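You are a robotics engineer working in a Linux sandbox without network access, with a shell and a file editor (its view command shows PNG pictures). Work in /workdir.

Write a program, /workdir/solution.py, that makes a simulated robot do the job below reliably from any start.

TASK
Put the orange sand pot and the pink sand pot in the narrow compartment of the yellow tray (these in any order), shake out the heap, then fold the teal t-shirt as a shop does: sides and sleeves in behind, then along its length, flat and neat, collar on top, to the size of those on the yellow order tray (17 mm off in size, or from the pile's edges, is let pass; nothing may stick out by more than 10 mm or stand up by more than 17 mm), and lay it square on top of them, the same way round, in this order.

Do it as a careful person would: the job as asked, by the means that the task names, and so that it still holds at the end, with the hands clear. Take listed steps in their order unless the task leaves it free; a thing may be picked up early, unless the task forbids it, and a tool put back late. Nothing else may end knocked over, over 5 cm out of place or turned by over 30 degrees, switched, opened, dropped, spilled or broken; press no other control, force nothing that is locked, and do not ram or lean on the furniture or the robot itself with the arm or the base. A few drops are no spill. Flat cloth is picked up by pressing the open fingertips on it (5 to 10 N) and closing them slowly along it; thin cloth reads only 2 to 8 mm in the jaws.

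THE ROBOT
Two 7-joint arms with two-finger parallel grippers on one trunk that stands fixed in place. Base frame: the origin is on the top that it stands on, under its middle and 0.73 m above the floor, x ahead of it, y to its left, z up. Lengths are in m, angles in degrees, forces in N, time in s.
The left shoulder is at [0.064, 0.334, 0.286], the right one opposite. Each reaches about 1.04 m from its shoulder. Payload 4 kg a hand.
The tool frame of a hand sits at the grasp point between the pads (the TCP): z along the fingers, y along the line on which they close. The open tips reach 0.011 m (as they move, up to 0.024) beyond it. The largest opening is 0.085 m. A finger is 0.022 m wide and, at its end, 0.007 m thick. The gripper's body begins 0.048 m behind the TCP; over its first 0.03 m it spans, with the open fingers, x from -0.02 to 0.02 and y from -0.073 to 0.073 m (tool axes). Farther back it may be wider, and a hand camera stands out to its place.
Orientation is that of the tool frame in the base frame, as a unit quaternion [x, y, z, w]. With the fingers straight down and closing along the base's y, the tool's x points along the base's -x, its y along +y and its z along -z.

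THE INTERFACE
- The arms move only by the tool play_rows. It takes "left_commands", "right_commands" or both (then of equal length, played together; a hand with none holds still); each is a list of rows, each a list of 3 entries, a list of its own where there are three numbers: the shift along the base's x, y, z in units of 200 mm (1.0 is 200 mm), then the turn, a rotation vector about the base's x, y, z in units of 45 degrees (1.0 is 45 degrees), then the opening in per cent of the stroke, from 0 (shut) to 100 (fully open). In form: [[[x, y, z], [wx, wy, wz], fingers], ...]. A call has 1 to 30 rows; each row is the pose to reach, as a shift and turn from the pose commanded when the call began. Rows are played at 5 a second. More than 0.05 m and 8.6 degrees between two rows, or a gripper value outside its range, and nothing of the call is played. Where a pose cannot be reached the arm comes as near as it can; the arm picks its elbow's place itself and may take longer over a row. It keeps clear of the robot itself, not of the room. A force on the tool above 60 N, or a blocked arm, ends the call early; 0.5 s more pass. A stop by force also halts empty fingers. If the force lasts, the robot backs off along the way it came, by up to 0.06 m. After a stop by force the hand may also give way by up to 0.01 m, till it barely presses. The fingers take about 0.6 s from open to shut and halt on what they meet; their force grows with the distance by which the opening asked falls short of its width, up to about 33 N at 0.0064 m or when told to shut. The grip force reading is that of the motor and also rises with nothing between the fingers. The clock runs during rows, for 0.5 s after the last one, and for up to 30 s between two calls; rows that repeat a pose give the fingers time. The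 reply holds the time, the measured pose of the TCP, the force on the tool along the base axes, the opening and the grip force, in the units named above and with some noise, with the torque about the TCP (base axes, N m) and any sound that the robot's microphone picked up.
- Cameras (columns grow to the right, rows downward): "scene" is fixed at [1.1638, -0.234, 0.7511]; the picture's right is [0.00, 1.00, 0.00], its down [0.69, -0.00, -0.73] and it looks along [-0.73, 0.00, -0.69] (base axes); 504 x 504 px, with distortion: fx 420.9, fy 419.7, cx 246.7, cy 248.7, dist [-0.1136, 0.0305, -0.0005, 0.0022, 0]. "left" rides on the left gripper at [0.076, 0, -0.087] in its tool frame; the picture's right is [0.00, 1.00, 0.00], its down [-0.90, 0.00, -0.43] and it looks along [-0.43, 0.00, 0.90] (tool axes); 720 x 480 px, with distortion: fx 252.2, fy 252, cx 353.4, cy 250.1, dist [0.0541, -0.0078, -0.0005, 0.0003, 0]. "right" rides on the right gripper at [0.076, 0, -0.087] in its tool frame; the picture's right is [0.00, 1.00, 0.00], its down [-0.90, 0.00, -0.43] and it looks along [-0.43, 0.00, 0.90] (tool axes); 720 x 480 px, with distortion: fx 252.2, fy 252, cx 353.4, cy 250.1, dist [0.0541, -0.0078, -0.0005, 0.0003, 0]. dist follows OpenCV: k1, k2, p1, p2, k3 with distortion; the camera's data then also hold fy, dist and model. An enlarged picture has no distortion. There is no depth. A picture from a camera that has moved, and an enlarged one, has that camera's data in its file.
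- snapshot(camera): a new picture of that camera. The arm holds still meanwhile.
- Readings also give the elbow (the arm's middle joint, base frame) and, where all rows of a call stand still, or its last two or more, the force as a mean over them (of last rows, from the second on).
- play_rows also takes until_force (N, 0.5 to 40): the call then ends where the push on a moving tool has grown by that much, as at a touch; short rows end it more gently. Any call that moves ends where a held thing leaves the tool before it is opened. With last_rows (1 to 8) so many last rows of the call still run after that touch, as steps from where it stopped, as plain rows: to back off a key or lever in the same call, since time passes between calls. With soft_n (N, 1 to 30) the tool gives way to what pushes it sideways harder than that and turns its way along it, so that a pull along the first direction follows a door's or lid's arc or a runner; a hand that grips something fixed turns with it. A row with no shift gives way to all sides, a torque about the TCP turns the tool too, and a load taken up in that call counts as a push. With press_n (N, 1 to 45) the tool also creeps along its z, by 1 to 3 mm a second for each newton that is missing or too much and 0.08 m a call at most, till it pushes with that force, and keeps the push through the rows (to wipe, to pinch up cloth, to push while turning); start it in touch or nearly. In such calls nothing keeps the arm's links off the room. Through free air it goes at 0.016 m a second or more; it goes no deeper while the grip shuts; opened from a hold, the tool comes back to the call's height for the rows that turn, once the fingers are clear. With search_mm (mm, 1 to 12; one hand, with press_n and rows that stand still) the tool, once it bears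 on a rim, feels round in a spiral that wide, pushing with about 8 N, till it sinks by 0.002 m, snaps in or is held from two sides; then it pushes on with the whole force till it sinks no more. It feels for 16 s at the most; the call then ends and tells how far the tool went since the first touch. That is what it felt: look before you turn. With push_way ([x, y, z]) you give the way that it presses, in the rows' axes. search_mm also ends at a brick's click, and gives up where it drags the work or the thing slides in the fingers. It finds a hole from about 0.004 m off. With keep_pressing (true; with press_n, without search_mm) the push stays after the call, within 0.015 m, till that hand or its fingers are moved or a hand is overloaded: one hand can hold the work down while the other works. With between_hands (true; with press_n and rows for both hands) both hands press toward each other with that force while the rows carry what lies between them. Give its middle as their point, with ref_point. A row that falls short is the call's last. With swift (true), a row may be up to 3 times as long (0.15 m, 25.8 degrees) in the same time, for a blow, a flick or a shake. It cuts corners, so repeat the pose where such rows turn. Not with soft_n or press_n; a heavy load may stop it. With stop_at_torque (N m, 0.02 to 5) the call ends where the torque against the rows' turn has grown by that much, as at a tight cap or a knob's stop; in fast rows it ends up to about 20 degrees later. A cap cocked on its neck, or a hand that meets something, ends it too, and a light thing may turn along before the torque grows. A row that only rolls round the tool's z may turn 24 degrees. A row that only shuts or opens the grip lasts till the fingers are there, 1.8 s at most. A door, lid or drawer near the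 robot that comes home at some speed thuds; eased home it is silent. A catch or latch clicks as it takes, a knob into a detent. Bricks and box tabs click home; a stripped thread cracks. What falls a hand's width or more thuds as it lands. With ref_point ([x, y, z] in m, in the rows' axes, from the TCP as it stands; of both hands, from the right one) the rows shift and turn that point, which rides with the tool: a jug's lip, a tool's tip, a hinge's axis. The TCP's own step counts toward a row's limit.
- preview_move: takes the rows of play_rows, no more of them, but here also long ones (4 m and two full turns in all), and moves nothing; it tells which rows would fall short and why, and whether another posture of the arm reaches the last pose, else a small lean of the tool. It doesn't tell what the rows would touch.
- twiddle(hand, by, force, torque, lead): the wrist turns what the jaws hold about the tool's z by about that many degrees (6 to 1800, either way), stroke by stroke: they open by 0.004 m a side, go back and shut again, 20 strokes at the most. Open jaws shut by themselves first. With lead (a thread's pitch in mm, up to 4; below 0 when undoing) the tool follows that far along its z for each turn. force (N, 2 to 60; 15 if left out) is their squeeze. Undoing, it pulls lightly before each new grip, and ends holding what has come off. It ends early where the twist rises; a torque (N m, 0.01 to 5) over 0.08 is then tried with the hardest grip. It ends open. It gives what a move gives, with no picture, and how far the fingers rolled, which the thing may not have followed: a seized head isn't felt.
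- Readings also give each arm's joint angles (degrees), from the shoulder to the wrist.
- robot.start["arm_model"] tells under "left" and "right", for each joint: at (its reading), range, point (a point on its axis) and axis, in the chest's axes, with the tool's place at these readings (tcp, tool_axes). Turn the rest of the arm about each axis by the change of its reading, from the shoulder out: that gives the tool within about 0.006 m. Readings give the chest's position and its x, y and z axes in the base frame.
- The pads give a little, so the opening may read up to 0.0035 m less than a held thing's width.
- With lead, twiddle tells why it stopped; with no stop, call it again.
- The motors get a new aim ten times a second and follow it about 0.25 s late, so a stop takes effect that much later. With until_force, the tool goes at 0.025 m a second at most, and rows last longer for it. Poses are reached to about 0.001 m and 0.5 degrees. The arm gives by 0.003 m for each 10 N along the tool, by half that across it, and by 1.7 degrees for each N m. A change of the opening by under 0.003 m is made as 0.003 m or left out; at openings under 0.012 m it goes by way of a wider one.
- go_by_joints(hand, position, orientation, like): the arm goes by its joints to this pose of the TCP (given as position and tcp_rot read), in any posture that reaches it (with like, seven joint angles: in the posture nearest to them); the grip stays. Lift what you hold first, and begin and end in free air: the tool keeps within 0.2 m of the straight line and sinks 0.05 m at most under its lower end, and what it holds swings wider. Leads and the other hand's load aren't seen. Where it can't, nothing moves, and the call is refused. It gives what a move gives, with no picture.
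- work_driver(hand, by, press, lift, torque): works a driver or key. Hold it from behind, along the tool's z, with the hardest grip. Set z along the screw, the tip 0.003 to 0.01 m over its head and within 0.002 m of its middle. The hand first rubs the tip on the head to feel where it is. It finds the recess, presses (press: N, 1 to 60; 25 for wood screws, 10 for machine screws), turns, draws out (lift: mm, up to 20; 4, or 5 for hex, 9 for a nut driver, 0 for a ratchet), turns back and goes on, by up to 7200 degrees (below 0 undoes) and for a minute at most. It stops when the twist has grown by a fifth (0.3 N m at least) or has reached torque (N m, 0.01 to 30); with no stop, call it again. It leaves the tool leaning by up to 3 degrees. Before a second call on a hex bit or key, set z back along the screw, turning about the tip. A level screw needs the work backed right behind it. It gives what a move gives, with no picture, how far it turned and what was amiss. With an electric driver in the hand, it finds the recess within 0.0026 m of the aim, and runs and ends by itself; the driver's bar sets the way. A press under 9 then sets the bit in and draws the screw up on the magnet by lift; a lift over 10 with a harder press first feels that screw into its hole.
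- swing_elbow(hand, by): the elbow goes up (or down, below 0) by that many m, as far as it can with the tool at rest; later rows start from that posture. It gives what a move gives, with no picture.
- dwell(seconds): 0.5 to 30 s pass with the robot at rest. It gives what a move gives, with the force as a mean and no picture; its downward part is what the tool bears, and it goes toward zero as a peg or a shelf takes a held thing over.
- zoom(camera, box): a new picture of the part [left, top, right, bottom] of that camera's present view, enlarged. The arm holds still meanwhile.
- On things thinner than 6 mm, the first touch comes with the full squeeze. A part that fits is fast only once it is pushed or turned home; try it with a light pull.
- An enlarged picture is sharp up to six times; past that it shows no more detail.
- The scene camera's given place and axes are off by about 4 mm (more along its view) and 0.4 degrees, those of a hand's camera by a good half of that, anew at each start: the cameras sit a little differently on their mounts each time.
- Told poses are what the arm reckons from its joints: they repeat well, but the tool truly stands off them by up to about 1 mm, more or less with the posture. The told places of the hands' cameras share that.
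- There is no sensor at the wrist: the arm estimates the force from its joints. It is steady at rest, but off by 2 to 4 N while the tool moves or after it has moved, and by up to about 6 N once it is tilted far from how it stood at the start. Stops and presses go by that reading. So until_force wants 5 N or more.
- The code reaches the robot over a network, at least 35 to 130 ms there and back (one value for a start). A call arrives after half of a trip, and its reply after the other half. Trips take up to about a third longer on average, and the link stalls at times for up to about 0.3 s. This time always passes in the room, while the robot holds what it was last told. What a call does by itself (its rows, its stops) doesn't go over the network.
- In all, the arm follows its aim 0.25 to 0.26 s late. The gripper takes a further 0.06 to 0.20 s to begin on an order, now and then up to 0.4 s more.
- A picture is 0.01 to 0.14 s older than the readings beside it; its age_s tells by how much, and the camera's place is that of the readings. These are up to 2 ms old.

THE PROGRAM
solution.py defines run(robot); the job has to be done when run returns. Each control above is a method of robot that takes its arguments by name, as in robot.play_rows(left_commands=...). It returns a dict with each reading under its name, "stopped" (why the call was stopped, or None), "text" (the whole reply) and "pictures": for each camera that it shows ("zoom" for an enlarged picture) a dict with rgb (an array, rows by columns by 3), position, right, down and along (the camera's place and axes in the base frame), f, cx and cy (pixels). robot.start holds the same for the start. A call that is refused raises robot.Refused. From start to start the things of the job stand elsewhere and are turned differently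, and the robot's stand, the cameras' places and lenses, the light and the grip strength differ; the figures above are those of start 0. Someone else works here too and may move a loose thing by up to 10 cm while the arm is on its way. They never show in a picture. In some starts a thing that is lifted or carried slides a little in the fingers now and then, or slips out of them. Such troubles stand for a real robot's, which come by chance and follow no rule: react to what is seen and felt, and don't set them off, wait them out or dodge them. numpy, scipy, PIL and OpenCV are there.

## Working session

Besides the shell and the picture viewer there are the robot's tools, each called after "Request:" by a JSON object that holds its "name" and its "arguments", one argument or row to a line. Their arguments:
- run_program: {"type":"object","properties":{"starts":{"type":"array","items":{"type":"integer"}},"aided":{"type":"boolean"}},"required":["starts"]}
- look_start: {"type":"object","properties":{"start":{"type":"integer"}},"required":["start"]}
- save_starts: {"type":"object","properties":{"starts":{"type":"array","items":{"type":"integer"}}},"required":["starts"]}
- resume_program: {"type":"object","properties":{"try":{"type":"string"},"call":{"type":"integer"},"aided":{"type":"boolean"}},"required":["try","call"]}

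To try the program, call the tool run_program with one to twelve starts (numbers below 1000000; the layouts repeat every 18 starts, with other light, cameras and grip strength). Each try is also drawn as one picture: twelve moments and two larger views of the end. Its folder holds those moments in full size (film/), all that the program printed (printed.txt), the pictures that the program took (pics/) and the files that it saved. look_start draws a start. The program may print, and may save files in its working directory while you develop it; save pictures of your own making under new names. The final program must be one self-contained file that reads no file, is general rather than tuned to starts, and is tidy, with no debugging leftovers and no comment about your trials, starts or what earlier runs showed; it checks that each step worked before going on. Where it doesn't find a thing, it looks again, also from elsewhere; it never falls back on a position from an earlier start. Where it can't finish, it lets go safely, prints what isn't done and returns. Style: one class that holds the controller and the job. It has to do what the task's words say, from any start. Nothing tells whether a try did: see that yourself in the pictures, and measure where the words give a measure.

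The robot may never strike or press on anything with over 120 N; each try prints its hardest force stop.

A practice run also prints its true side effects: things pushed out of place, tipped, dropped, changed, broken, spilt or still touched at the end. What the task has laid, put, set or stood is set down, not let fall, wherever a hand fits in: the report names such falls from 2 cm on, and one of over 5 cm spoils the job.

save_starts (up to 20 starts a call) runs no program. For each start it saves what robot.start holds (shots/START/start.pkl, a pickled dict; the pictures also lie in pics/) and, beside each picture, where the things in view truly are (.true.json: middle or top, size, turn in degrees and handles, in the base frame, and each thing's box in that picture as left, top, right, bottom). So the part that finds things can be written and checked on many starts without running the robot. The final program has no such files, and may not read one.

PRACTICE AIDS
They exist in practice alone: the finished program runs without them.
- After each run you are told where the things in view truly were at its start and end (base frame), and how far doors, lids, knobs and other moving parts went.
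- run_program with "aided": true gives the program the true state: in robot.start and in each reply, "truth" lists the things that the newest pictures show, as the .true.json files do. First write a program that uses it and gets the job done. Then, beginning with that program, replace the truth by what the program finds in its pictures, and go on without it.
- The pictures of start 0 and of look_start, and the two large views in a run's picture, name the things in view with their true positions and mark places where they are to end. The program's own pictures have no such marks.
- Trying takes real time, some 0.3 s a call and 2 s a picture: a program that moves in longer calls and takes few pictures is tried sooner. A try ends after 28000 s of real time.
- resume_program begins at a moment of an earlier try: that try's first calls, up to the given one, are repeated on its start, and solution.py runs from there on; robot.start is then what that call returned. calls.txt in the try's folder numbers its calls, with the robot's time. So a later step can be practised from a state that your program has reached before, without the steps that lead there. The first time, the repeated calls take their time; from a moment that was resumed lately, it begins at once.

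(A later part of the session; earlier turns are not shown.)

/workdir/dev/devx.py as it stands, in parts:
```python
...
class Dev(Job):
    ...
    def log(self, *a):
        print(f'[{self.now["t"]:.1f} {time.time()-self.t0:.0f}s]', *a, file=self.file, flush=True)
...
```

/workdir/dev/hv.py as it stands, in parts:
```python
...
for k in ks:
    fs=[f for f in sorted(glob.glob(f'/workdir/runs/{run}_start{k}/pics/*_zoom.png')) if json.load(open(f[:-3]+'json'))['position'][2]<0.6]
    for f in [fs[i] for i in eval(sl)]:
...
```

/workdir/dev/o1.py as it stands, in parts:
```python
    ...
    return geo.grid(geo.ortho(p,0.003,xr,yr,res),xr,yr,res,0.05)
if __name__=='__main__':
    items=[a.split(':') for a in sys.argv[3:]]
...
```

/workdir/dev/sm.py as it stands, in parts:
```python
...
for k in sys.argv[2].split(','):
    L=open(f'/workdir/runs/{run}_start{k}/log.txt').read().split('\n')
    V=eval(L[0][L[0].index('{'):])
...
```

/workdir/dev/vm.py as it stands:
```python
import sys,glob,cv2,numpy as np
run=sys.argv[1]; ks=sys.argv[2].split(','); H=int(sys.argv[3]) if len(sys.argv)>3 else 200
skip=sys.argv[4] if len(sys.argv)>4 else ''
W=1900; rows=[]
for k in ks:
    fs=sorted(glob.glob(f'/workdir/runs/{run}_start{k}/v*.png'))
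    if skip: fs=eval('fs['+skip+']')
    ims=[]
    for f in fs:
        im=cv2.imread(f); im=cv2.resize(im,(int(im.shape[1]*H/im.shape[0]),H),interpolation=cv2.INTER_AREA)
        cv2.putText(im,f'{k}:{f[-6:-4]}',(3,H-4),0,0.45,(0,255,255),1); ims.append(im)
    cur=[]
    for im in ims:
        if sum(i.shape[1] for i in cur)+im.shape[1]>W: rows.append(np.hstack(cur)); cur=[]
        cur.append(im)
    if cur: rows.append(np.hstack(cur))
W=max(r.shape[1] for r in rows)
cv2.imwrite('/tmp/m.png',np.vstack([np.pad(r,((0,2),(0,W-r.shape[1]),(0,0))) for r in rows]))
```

View /tmp/m.png

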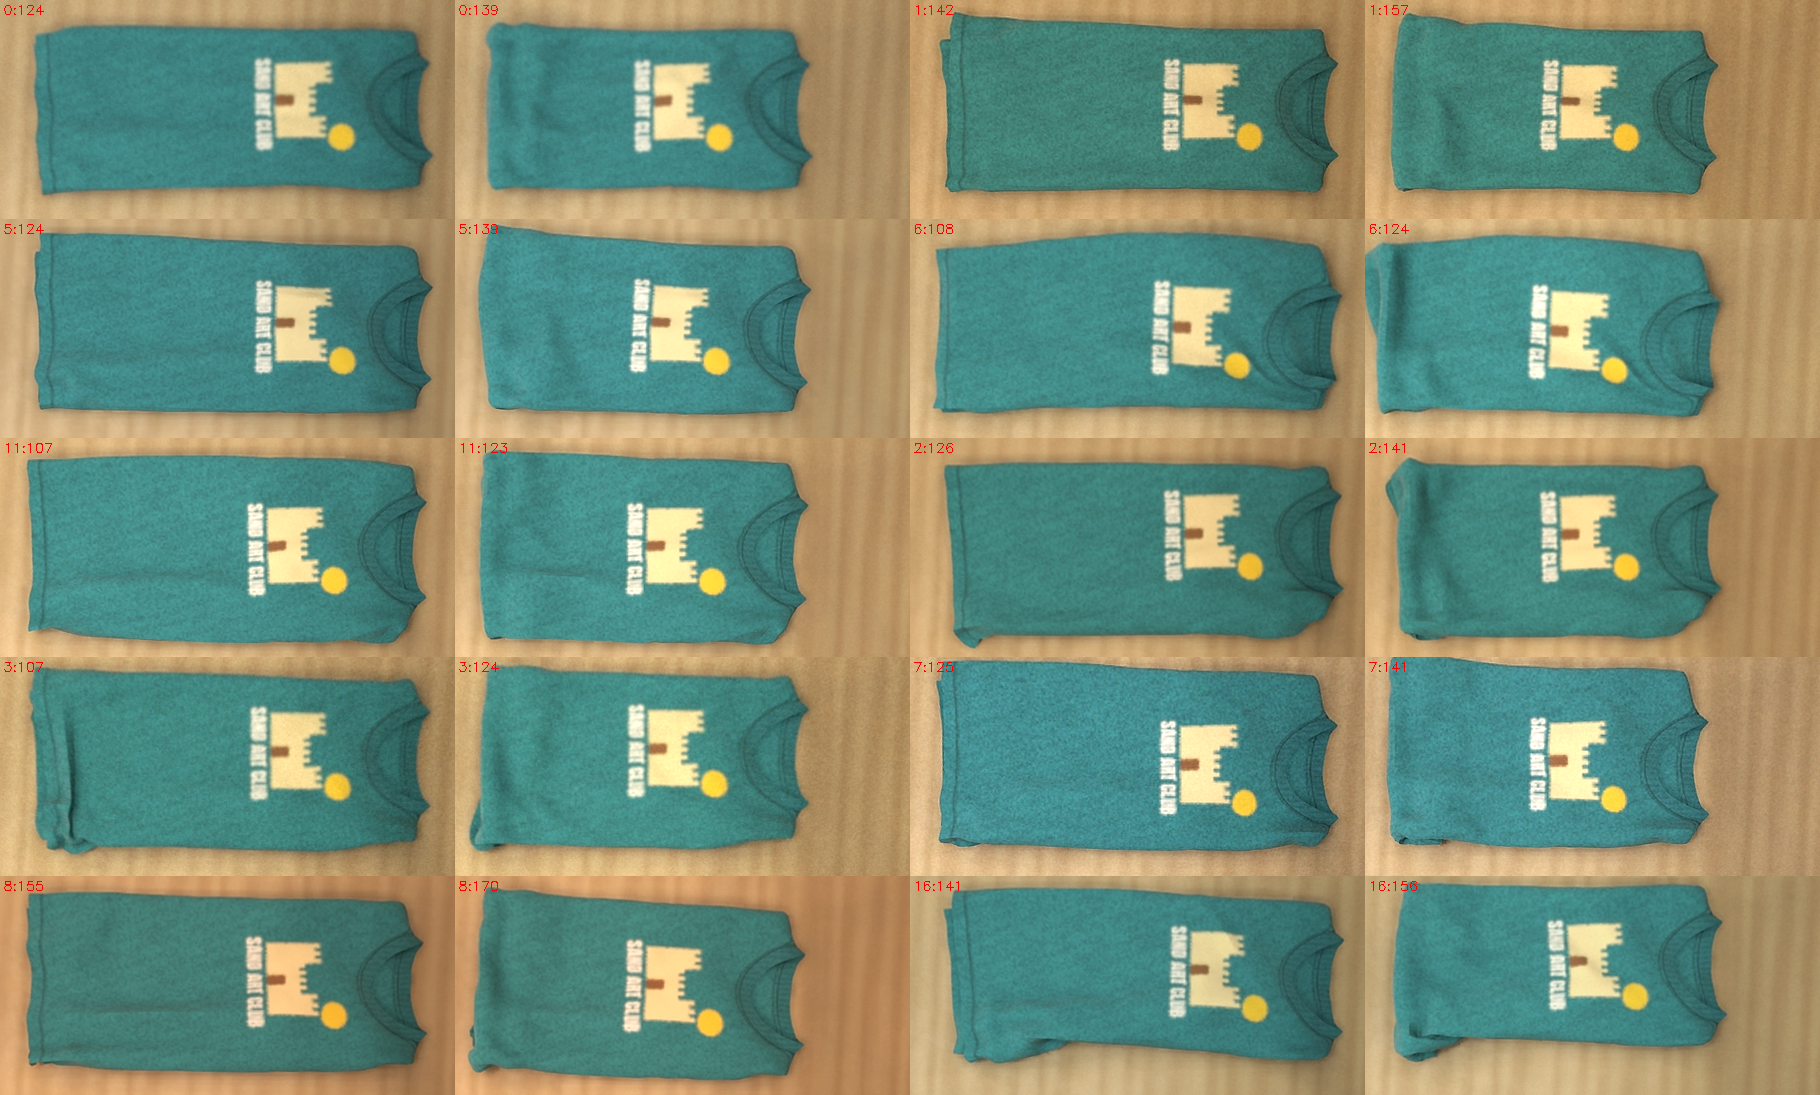

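```bash
cd /workdir/dev; cat > hm.py <<'E'
# stereo height maps of the final views: python3 hm.py 013 5,2 "[(-4,-3),(-2,-1)]" cols
import sys,glob,cv2,json,numpy as np,re
res=0.001
def view(f,X,z):
    c=json.load(open(f[:-3]+'json')); r=np.stack([X.real,X.imag,0*X.real+z],-1)-c['position']; d=r@c['along']
    return cv2.remap(cache.setdefault(f,cv2.imread(f).astype('f')),(c['cx']+c['f']*(r@c['right'])/d).astype('f'),(c['cy']+c['f']*(r@c['down'])/d).astype('f'),cv2.INTER_CUBIC)
cache={}
def heights(fs,X,zs):
    cost=[]
    for z in zs:
        vs=[]
        for f in fs:
            g=np.log(view(f,X,z).sum(-1).clip(1)+10); g=cv2.GaussianBlur(g,(0,0),1.0)-cv2.GaussianBlur(g,(0,0),4)
            vs.append(g/np.sqrt(cv2.GaussianBlur(g*g,(0,0),4)+1e-6))
        cost.append(cv2.GaussianBlur(np.var(vs,0).astype('f'),(0,0),5))
    cost=np.array(cost); return zs[cost.argmin(0)],cost.min(0)
if __name__=='__main__':
    run,ks,sl,n=sys.argv[1],sys.argv[2].split(','),sys.argv[3],int(sys.argv[4]); ims=[]
    for k in ks:
        D=f'/workdir/runs/{run}_start{k}'
        fs=[f for f in sorted(glob.glob(D+'/pics/*_zoom.png')) if json.load(open(f[:-3]+'json'))['position'][2]<0.6]
        m=re.search(r'at=np.complex128\(([^)]*)\), size=[^,]*, top.*?collar=np.complex128\(([^)]*)\)',open(D+'/log.txt').read())
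        at,c=complex(m[1]),complex(m[2])
        a,b=np.meshgrid(np.arange(-.13,.13,res),np.arange(-.15,.15,res),indexing='ij'); X=at+c*(b-1j*a)
        for g in eval(sl):
            G=[fs[i] for i in g]; Z,C=heights(G,X,np.arange(0.0,0.095,0.001))
            im=view(G[-1],X,0.06); im=cv2.convertScaleAbs(im,alpha=190/np.percentile(im[...,2],90))
            hm=cv2.applyColorMap(np.clip((Z-0.046)/0.04*255,0,255).astype('B'),cv2.COLORMAP_TURBO)
            for i in (im,hm): cv2.rectangle(i,(150-114,130-94),(150+114,130+94),(0,0,255),1)
            cv2.putText(im,f'{k} med {np.median(Z[50:210,50:250]):.3f}',(3,14),0,0.45,(0,0,255),1); ims.append(np.hstack([im,hm]))
    while len(ims)%n: ims.append(ims[0]*0)
    cv2.imwrite('/tmp/m.png',np.vstack([np.hstack(ims[i:i+n]) for i in range(0,len(ims),n)]))
E
python3 hm.py 013 5,2,1 "[(-4,-3),(-2,-1)]" 2
```

```text
(no output)
```

View /tmp/m.png

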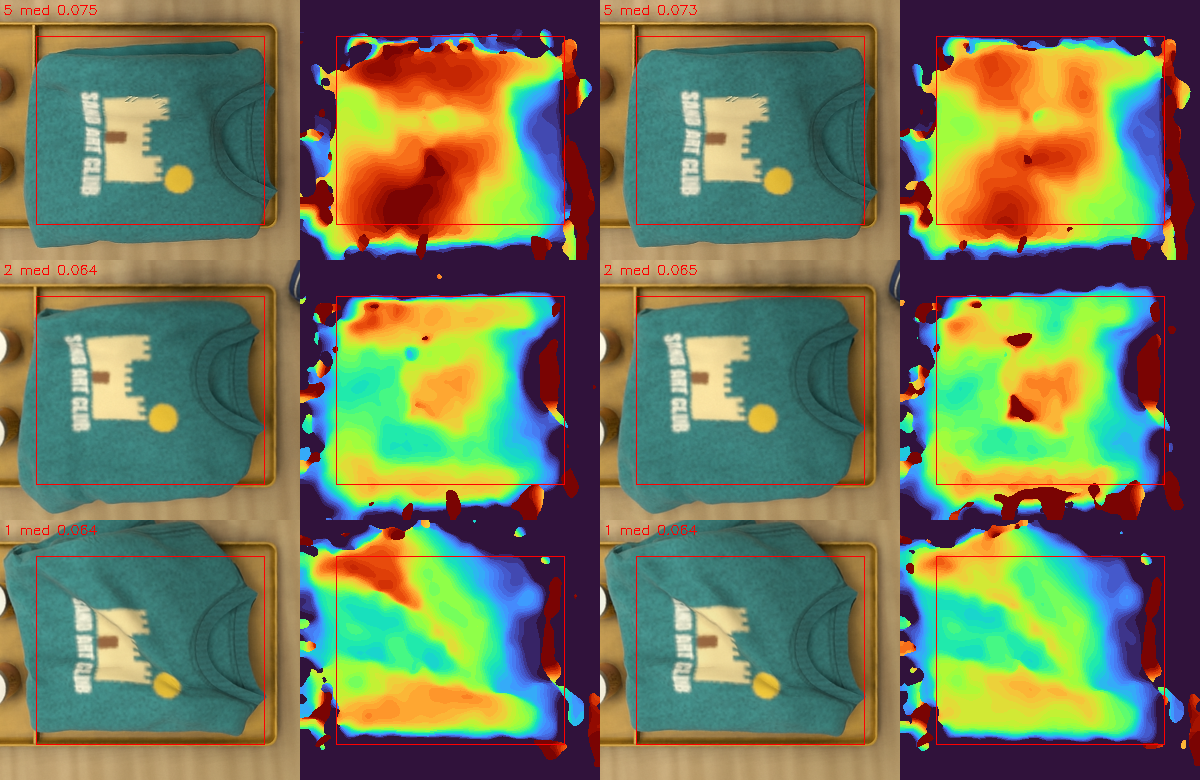

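```bash
cd /workdir/dev; for s in 0 1 4 5 6 11 14 16 2 3 7 8; do echo "== $s $(grep -E "\] (fit|open\?|pass)" ../runs/013_start$s/log.txt | sed -E 's/^\[[^]]*\] //; s/fit ([0-9.]+) .*face (.).*/fit \1\2/' | tr '\n' ' ' | cut -c10-330)"; done; python3 vm.py 013 0,1,4,5,6,11,14,16,2,3,7,8 150 2:-5
```

```text
== 0 F fit 0.953T pass hem fit 0.917T open? [0.015 0.024 0.027] [-0.009  0.001] pass shoulders fit 0.953T open? [0.006 0.005 0.01 ] [-0.002 -0.002] 
== 1 F fit 0.951T pass hem fit 0.916T open? [0.017 0.022 0.022] [-0.005 -0.001] pass shoulders fit 0.942T open? [0.008 0.009 0.01 ] [-0.002  0.   ] 
== 4 F fit 0.92F pass hem pass shoulders fit 0.952T open? [ 0.004 -0.007 -0.004] [-0.     0.002] 
== 5 F fit 0.954T pass hem fit 0.883T open? [0.029 0.042 0.048] [-0.009 -0.007] pass shoulders fit 0.948T open? [0.006 0.008 0.009] [-0.005 -0.002] 
== 6 F fit 0.954F pass hem pass shoulders fit 0.921T open? [ 0.008 -0.012 -0.002] [0.015 0.006] 
== 11 F fit 0.911F pass hem pass shoulders fit 0.949T open? [-0.001  0.002 -0.004] [-0.001  0.003] 
== 14 F fit 0.952T pass hem fit 0.9T open? [0.034 0.025 0.022] [-0.006 -0.006] pass shoulders fit 0.939T open? [0.009 0.002 0.002] [-0.003 -0.003] 
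== 16 fit 0.947T pass hem fit 0.903T open? [0.03  0.027 0.022] [-0.002  0.002] pass shoulders fit 0.93T open? [0.02  0.007 0.006] [-0.     0.002] pass hem fit 0.933T open? [0.008 0.009 0.014] [-0.004 -0.004] 
== 2 F fit 0.904F pass hem fit 0.87T open? [0.04  0.045 0.046] [-0.006 -0.002] pass shoulders fit 0.939T open? [0.014 0.011 0.013] [-0.006 -0.003] 
== 3 F fit 0.937T pass hem fit 0.935T open? [0.014 0.011 0.008] [-0.004 -0.004] 
== 7 F fit 0.929T pass hem fit 0.9T open? [0.036 0.041 0.022] [-0.008 -0.002] pass shoulders fit 0.955T open? [0.002 0.007 0.002] [-0.008 -0.006] 
== 8  fit 0.944F pass hem pass shoulders fit 0.95F pass hem fit 0.862T open? [0.052 0.049 0.044] [0.004 0.01 ] pass shoulders fit 0.945T open? [0.008 0.007 0.002] [-0.002 -0.002] 
```

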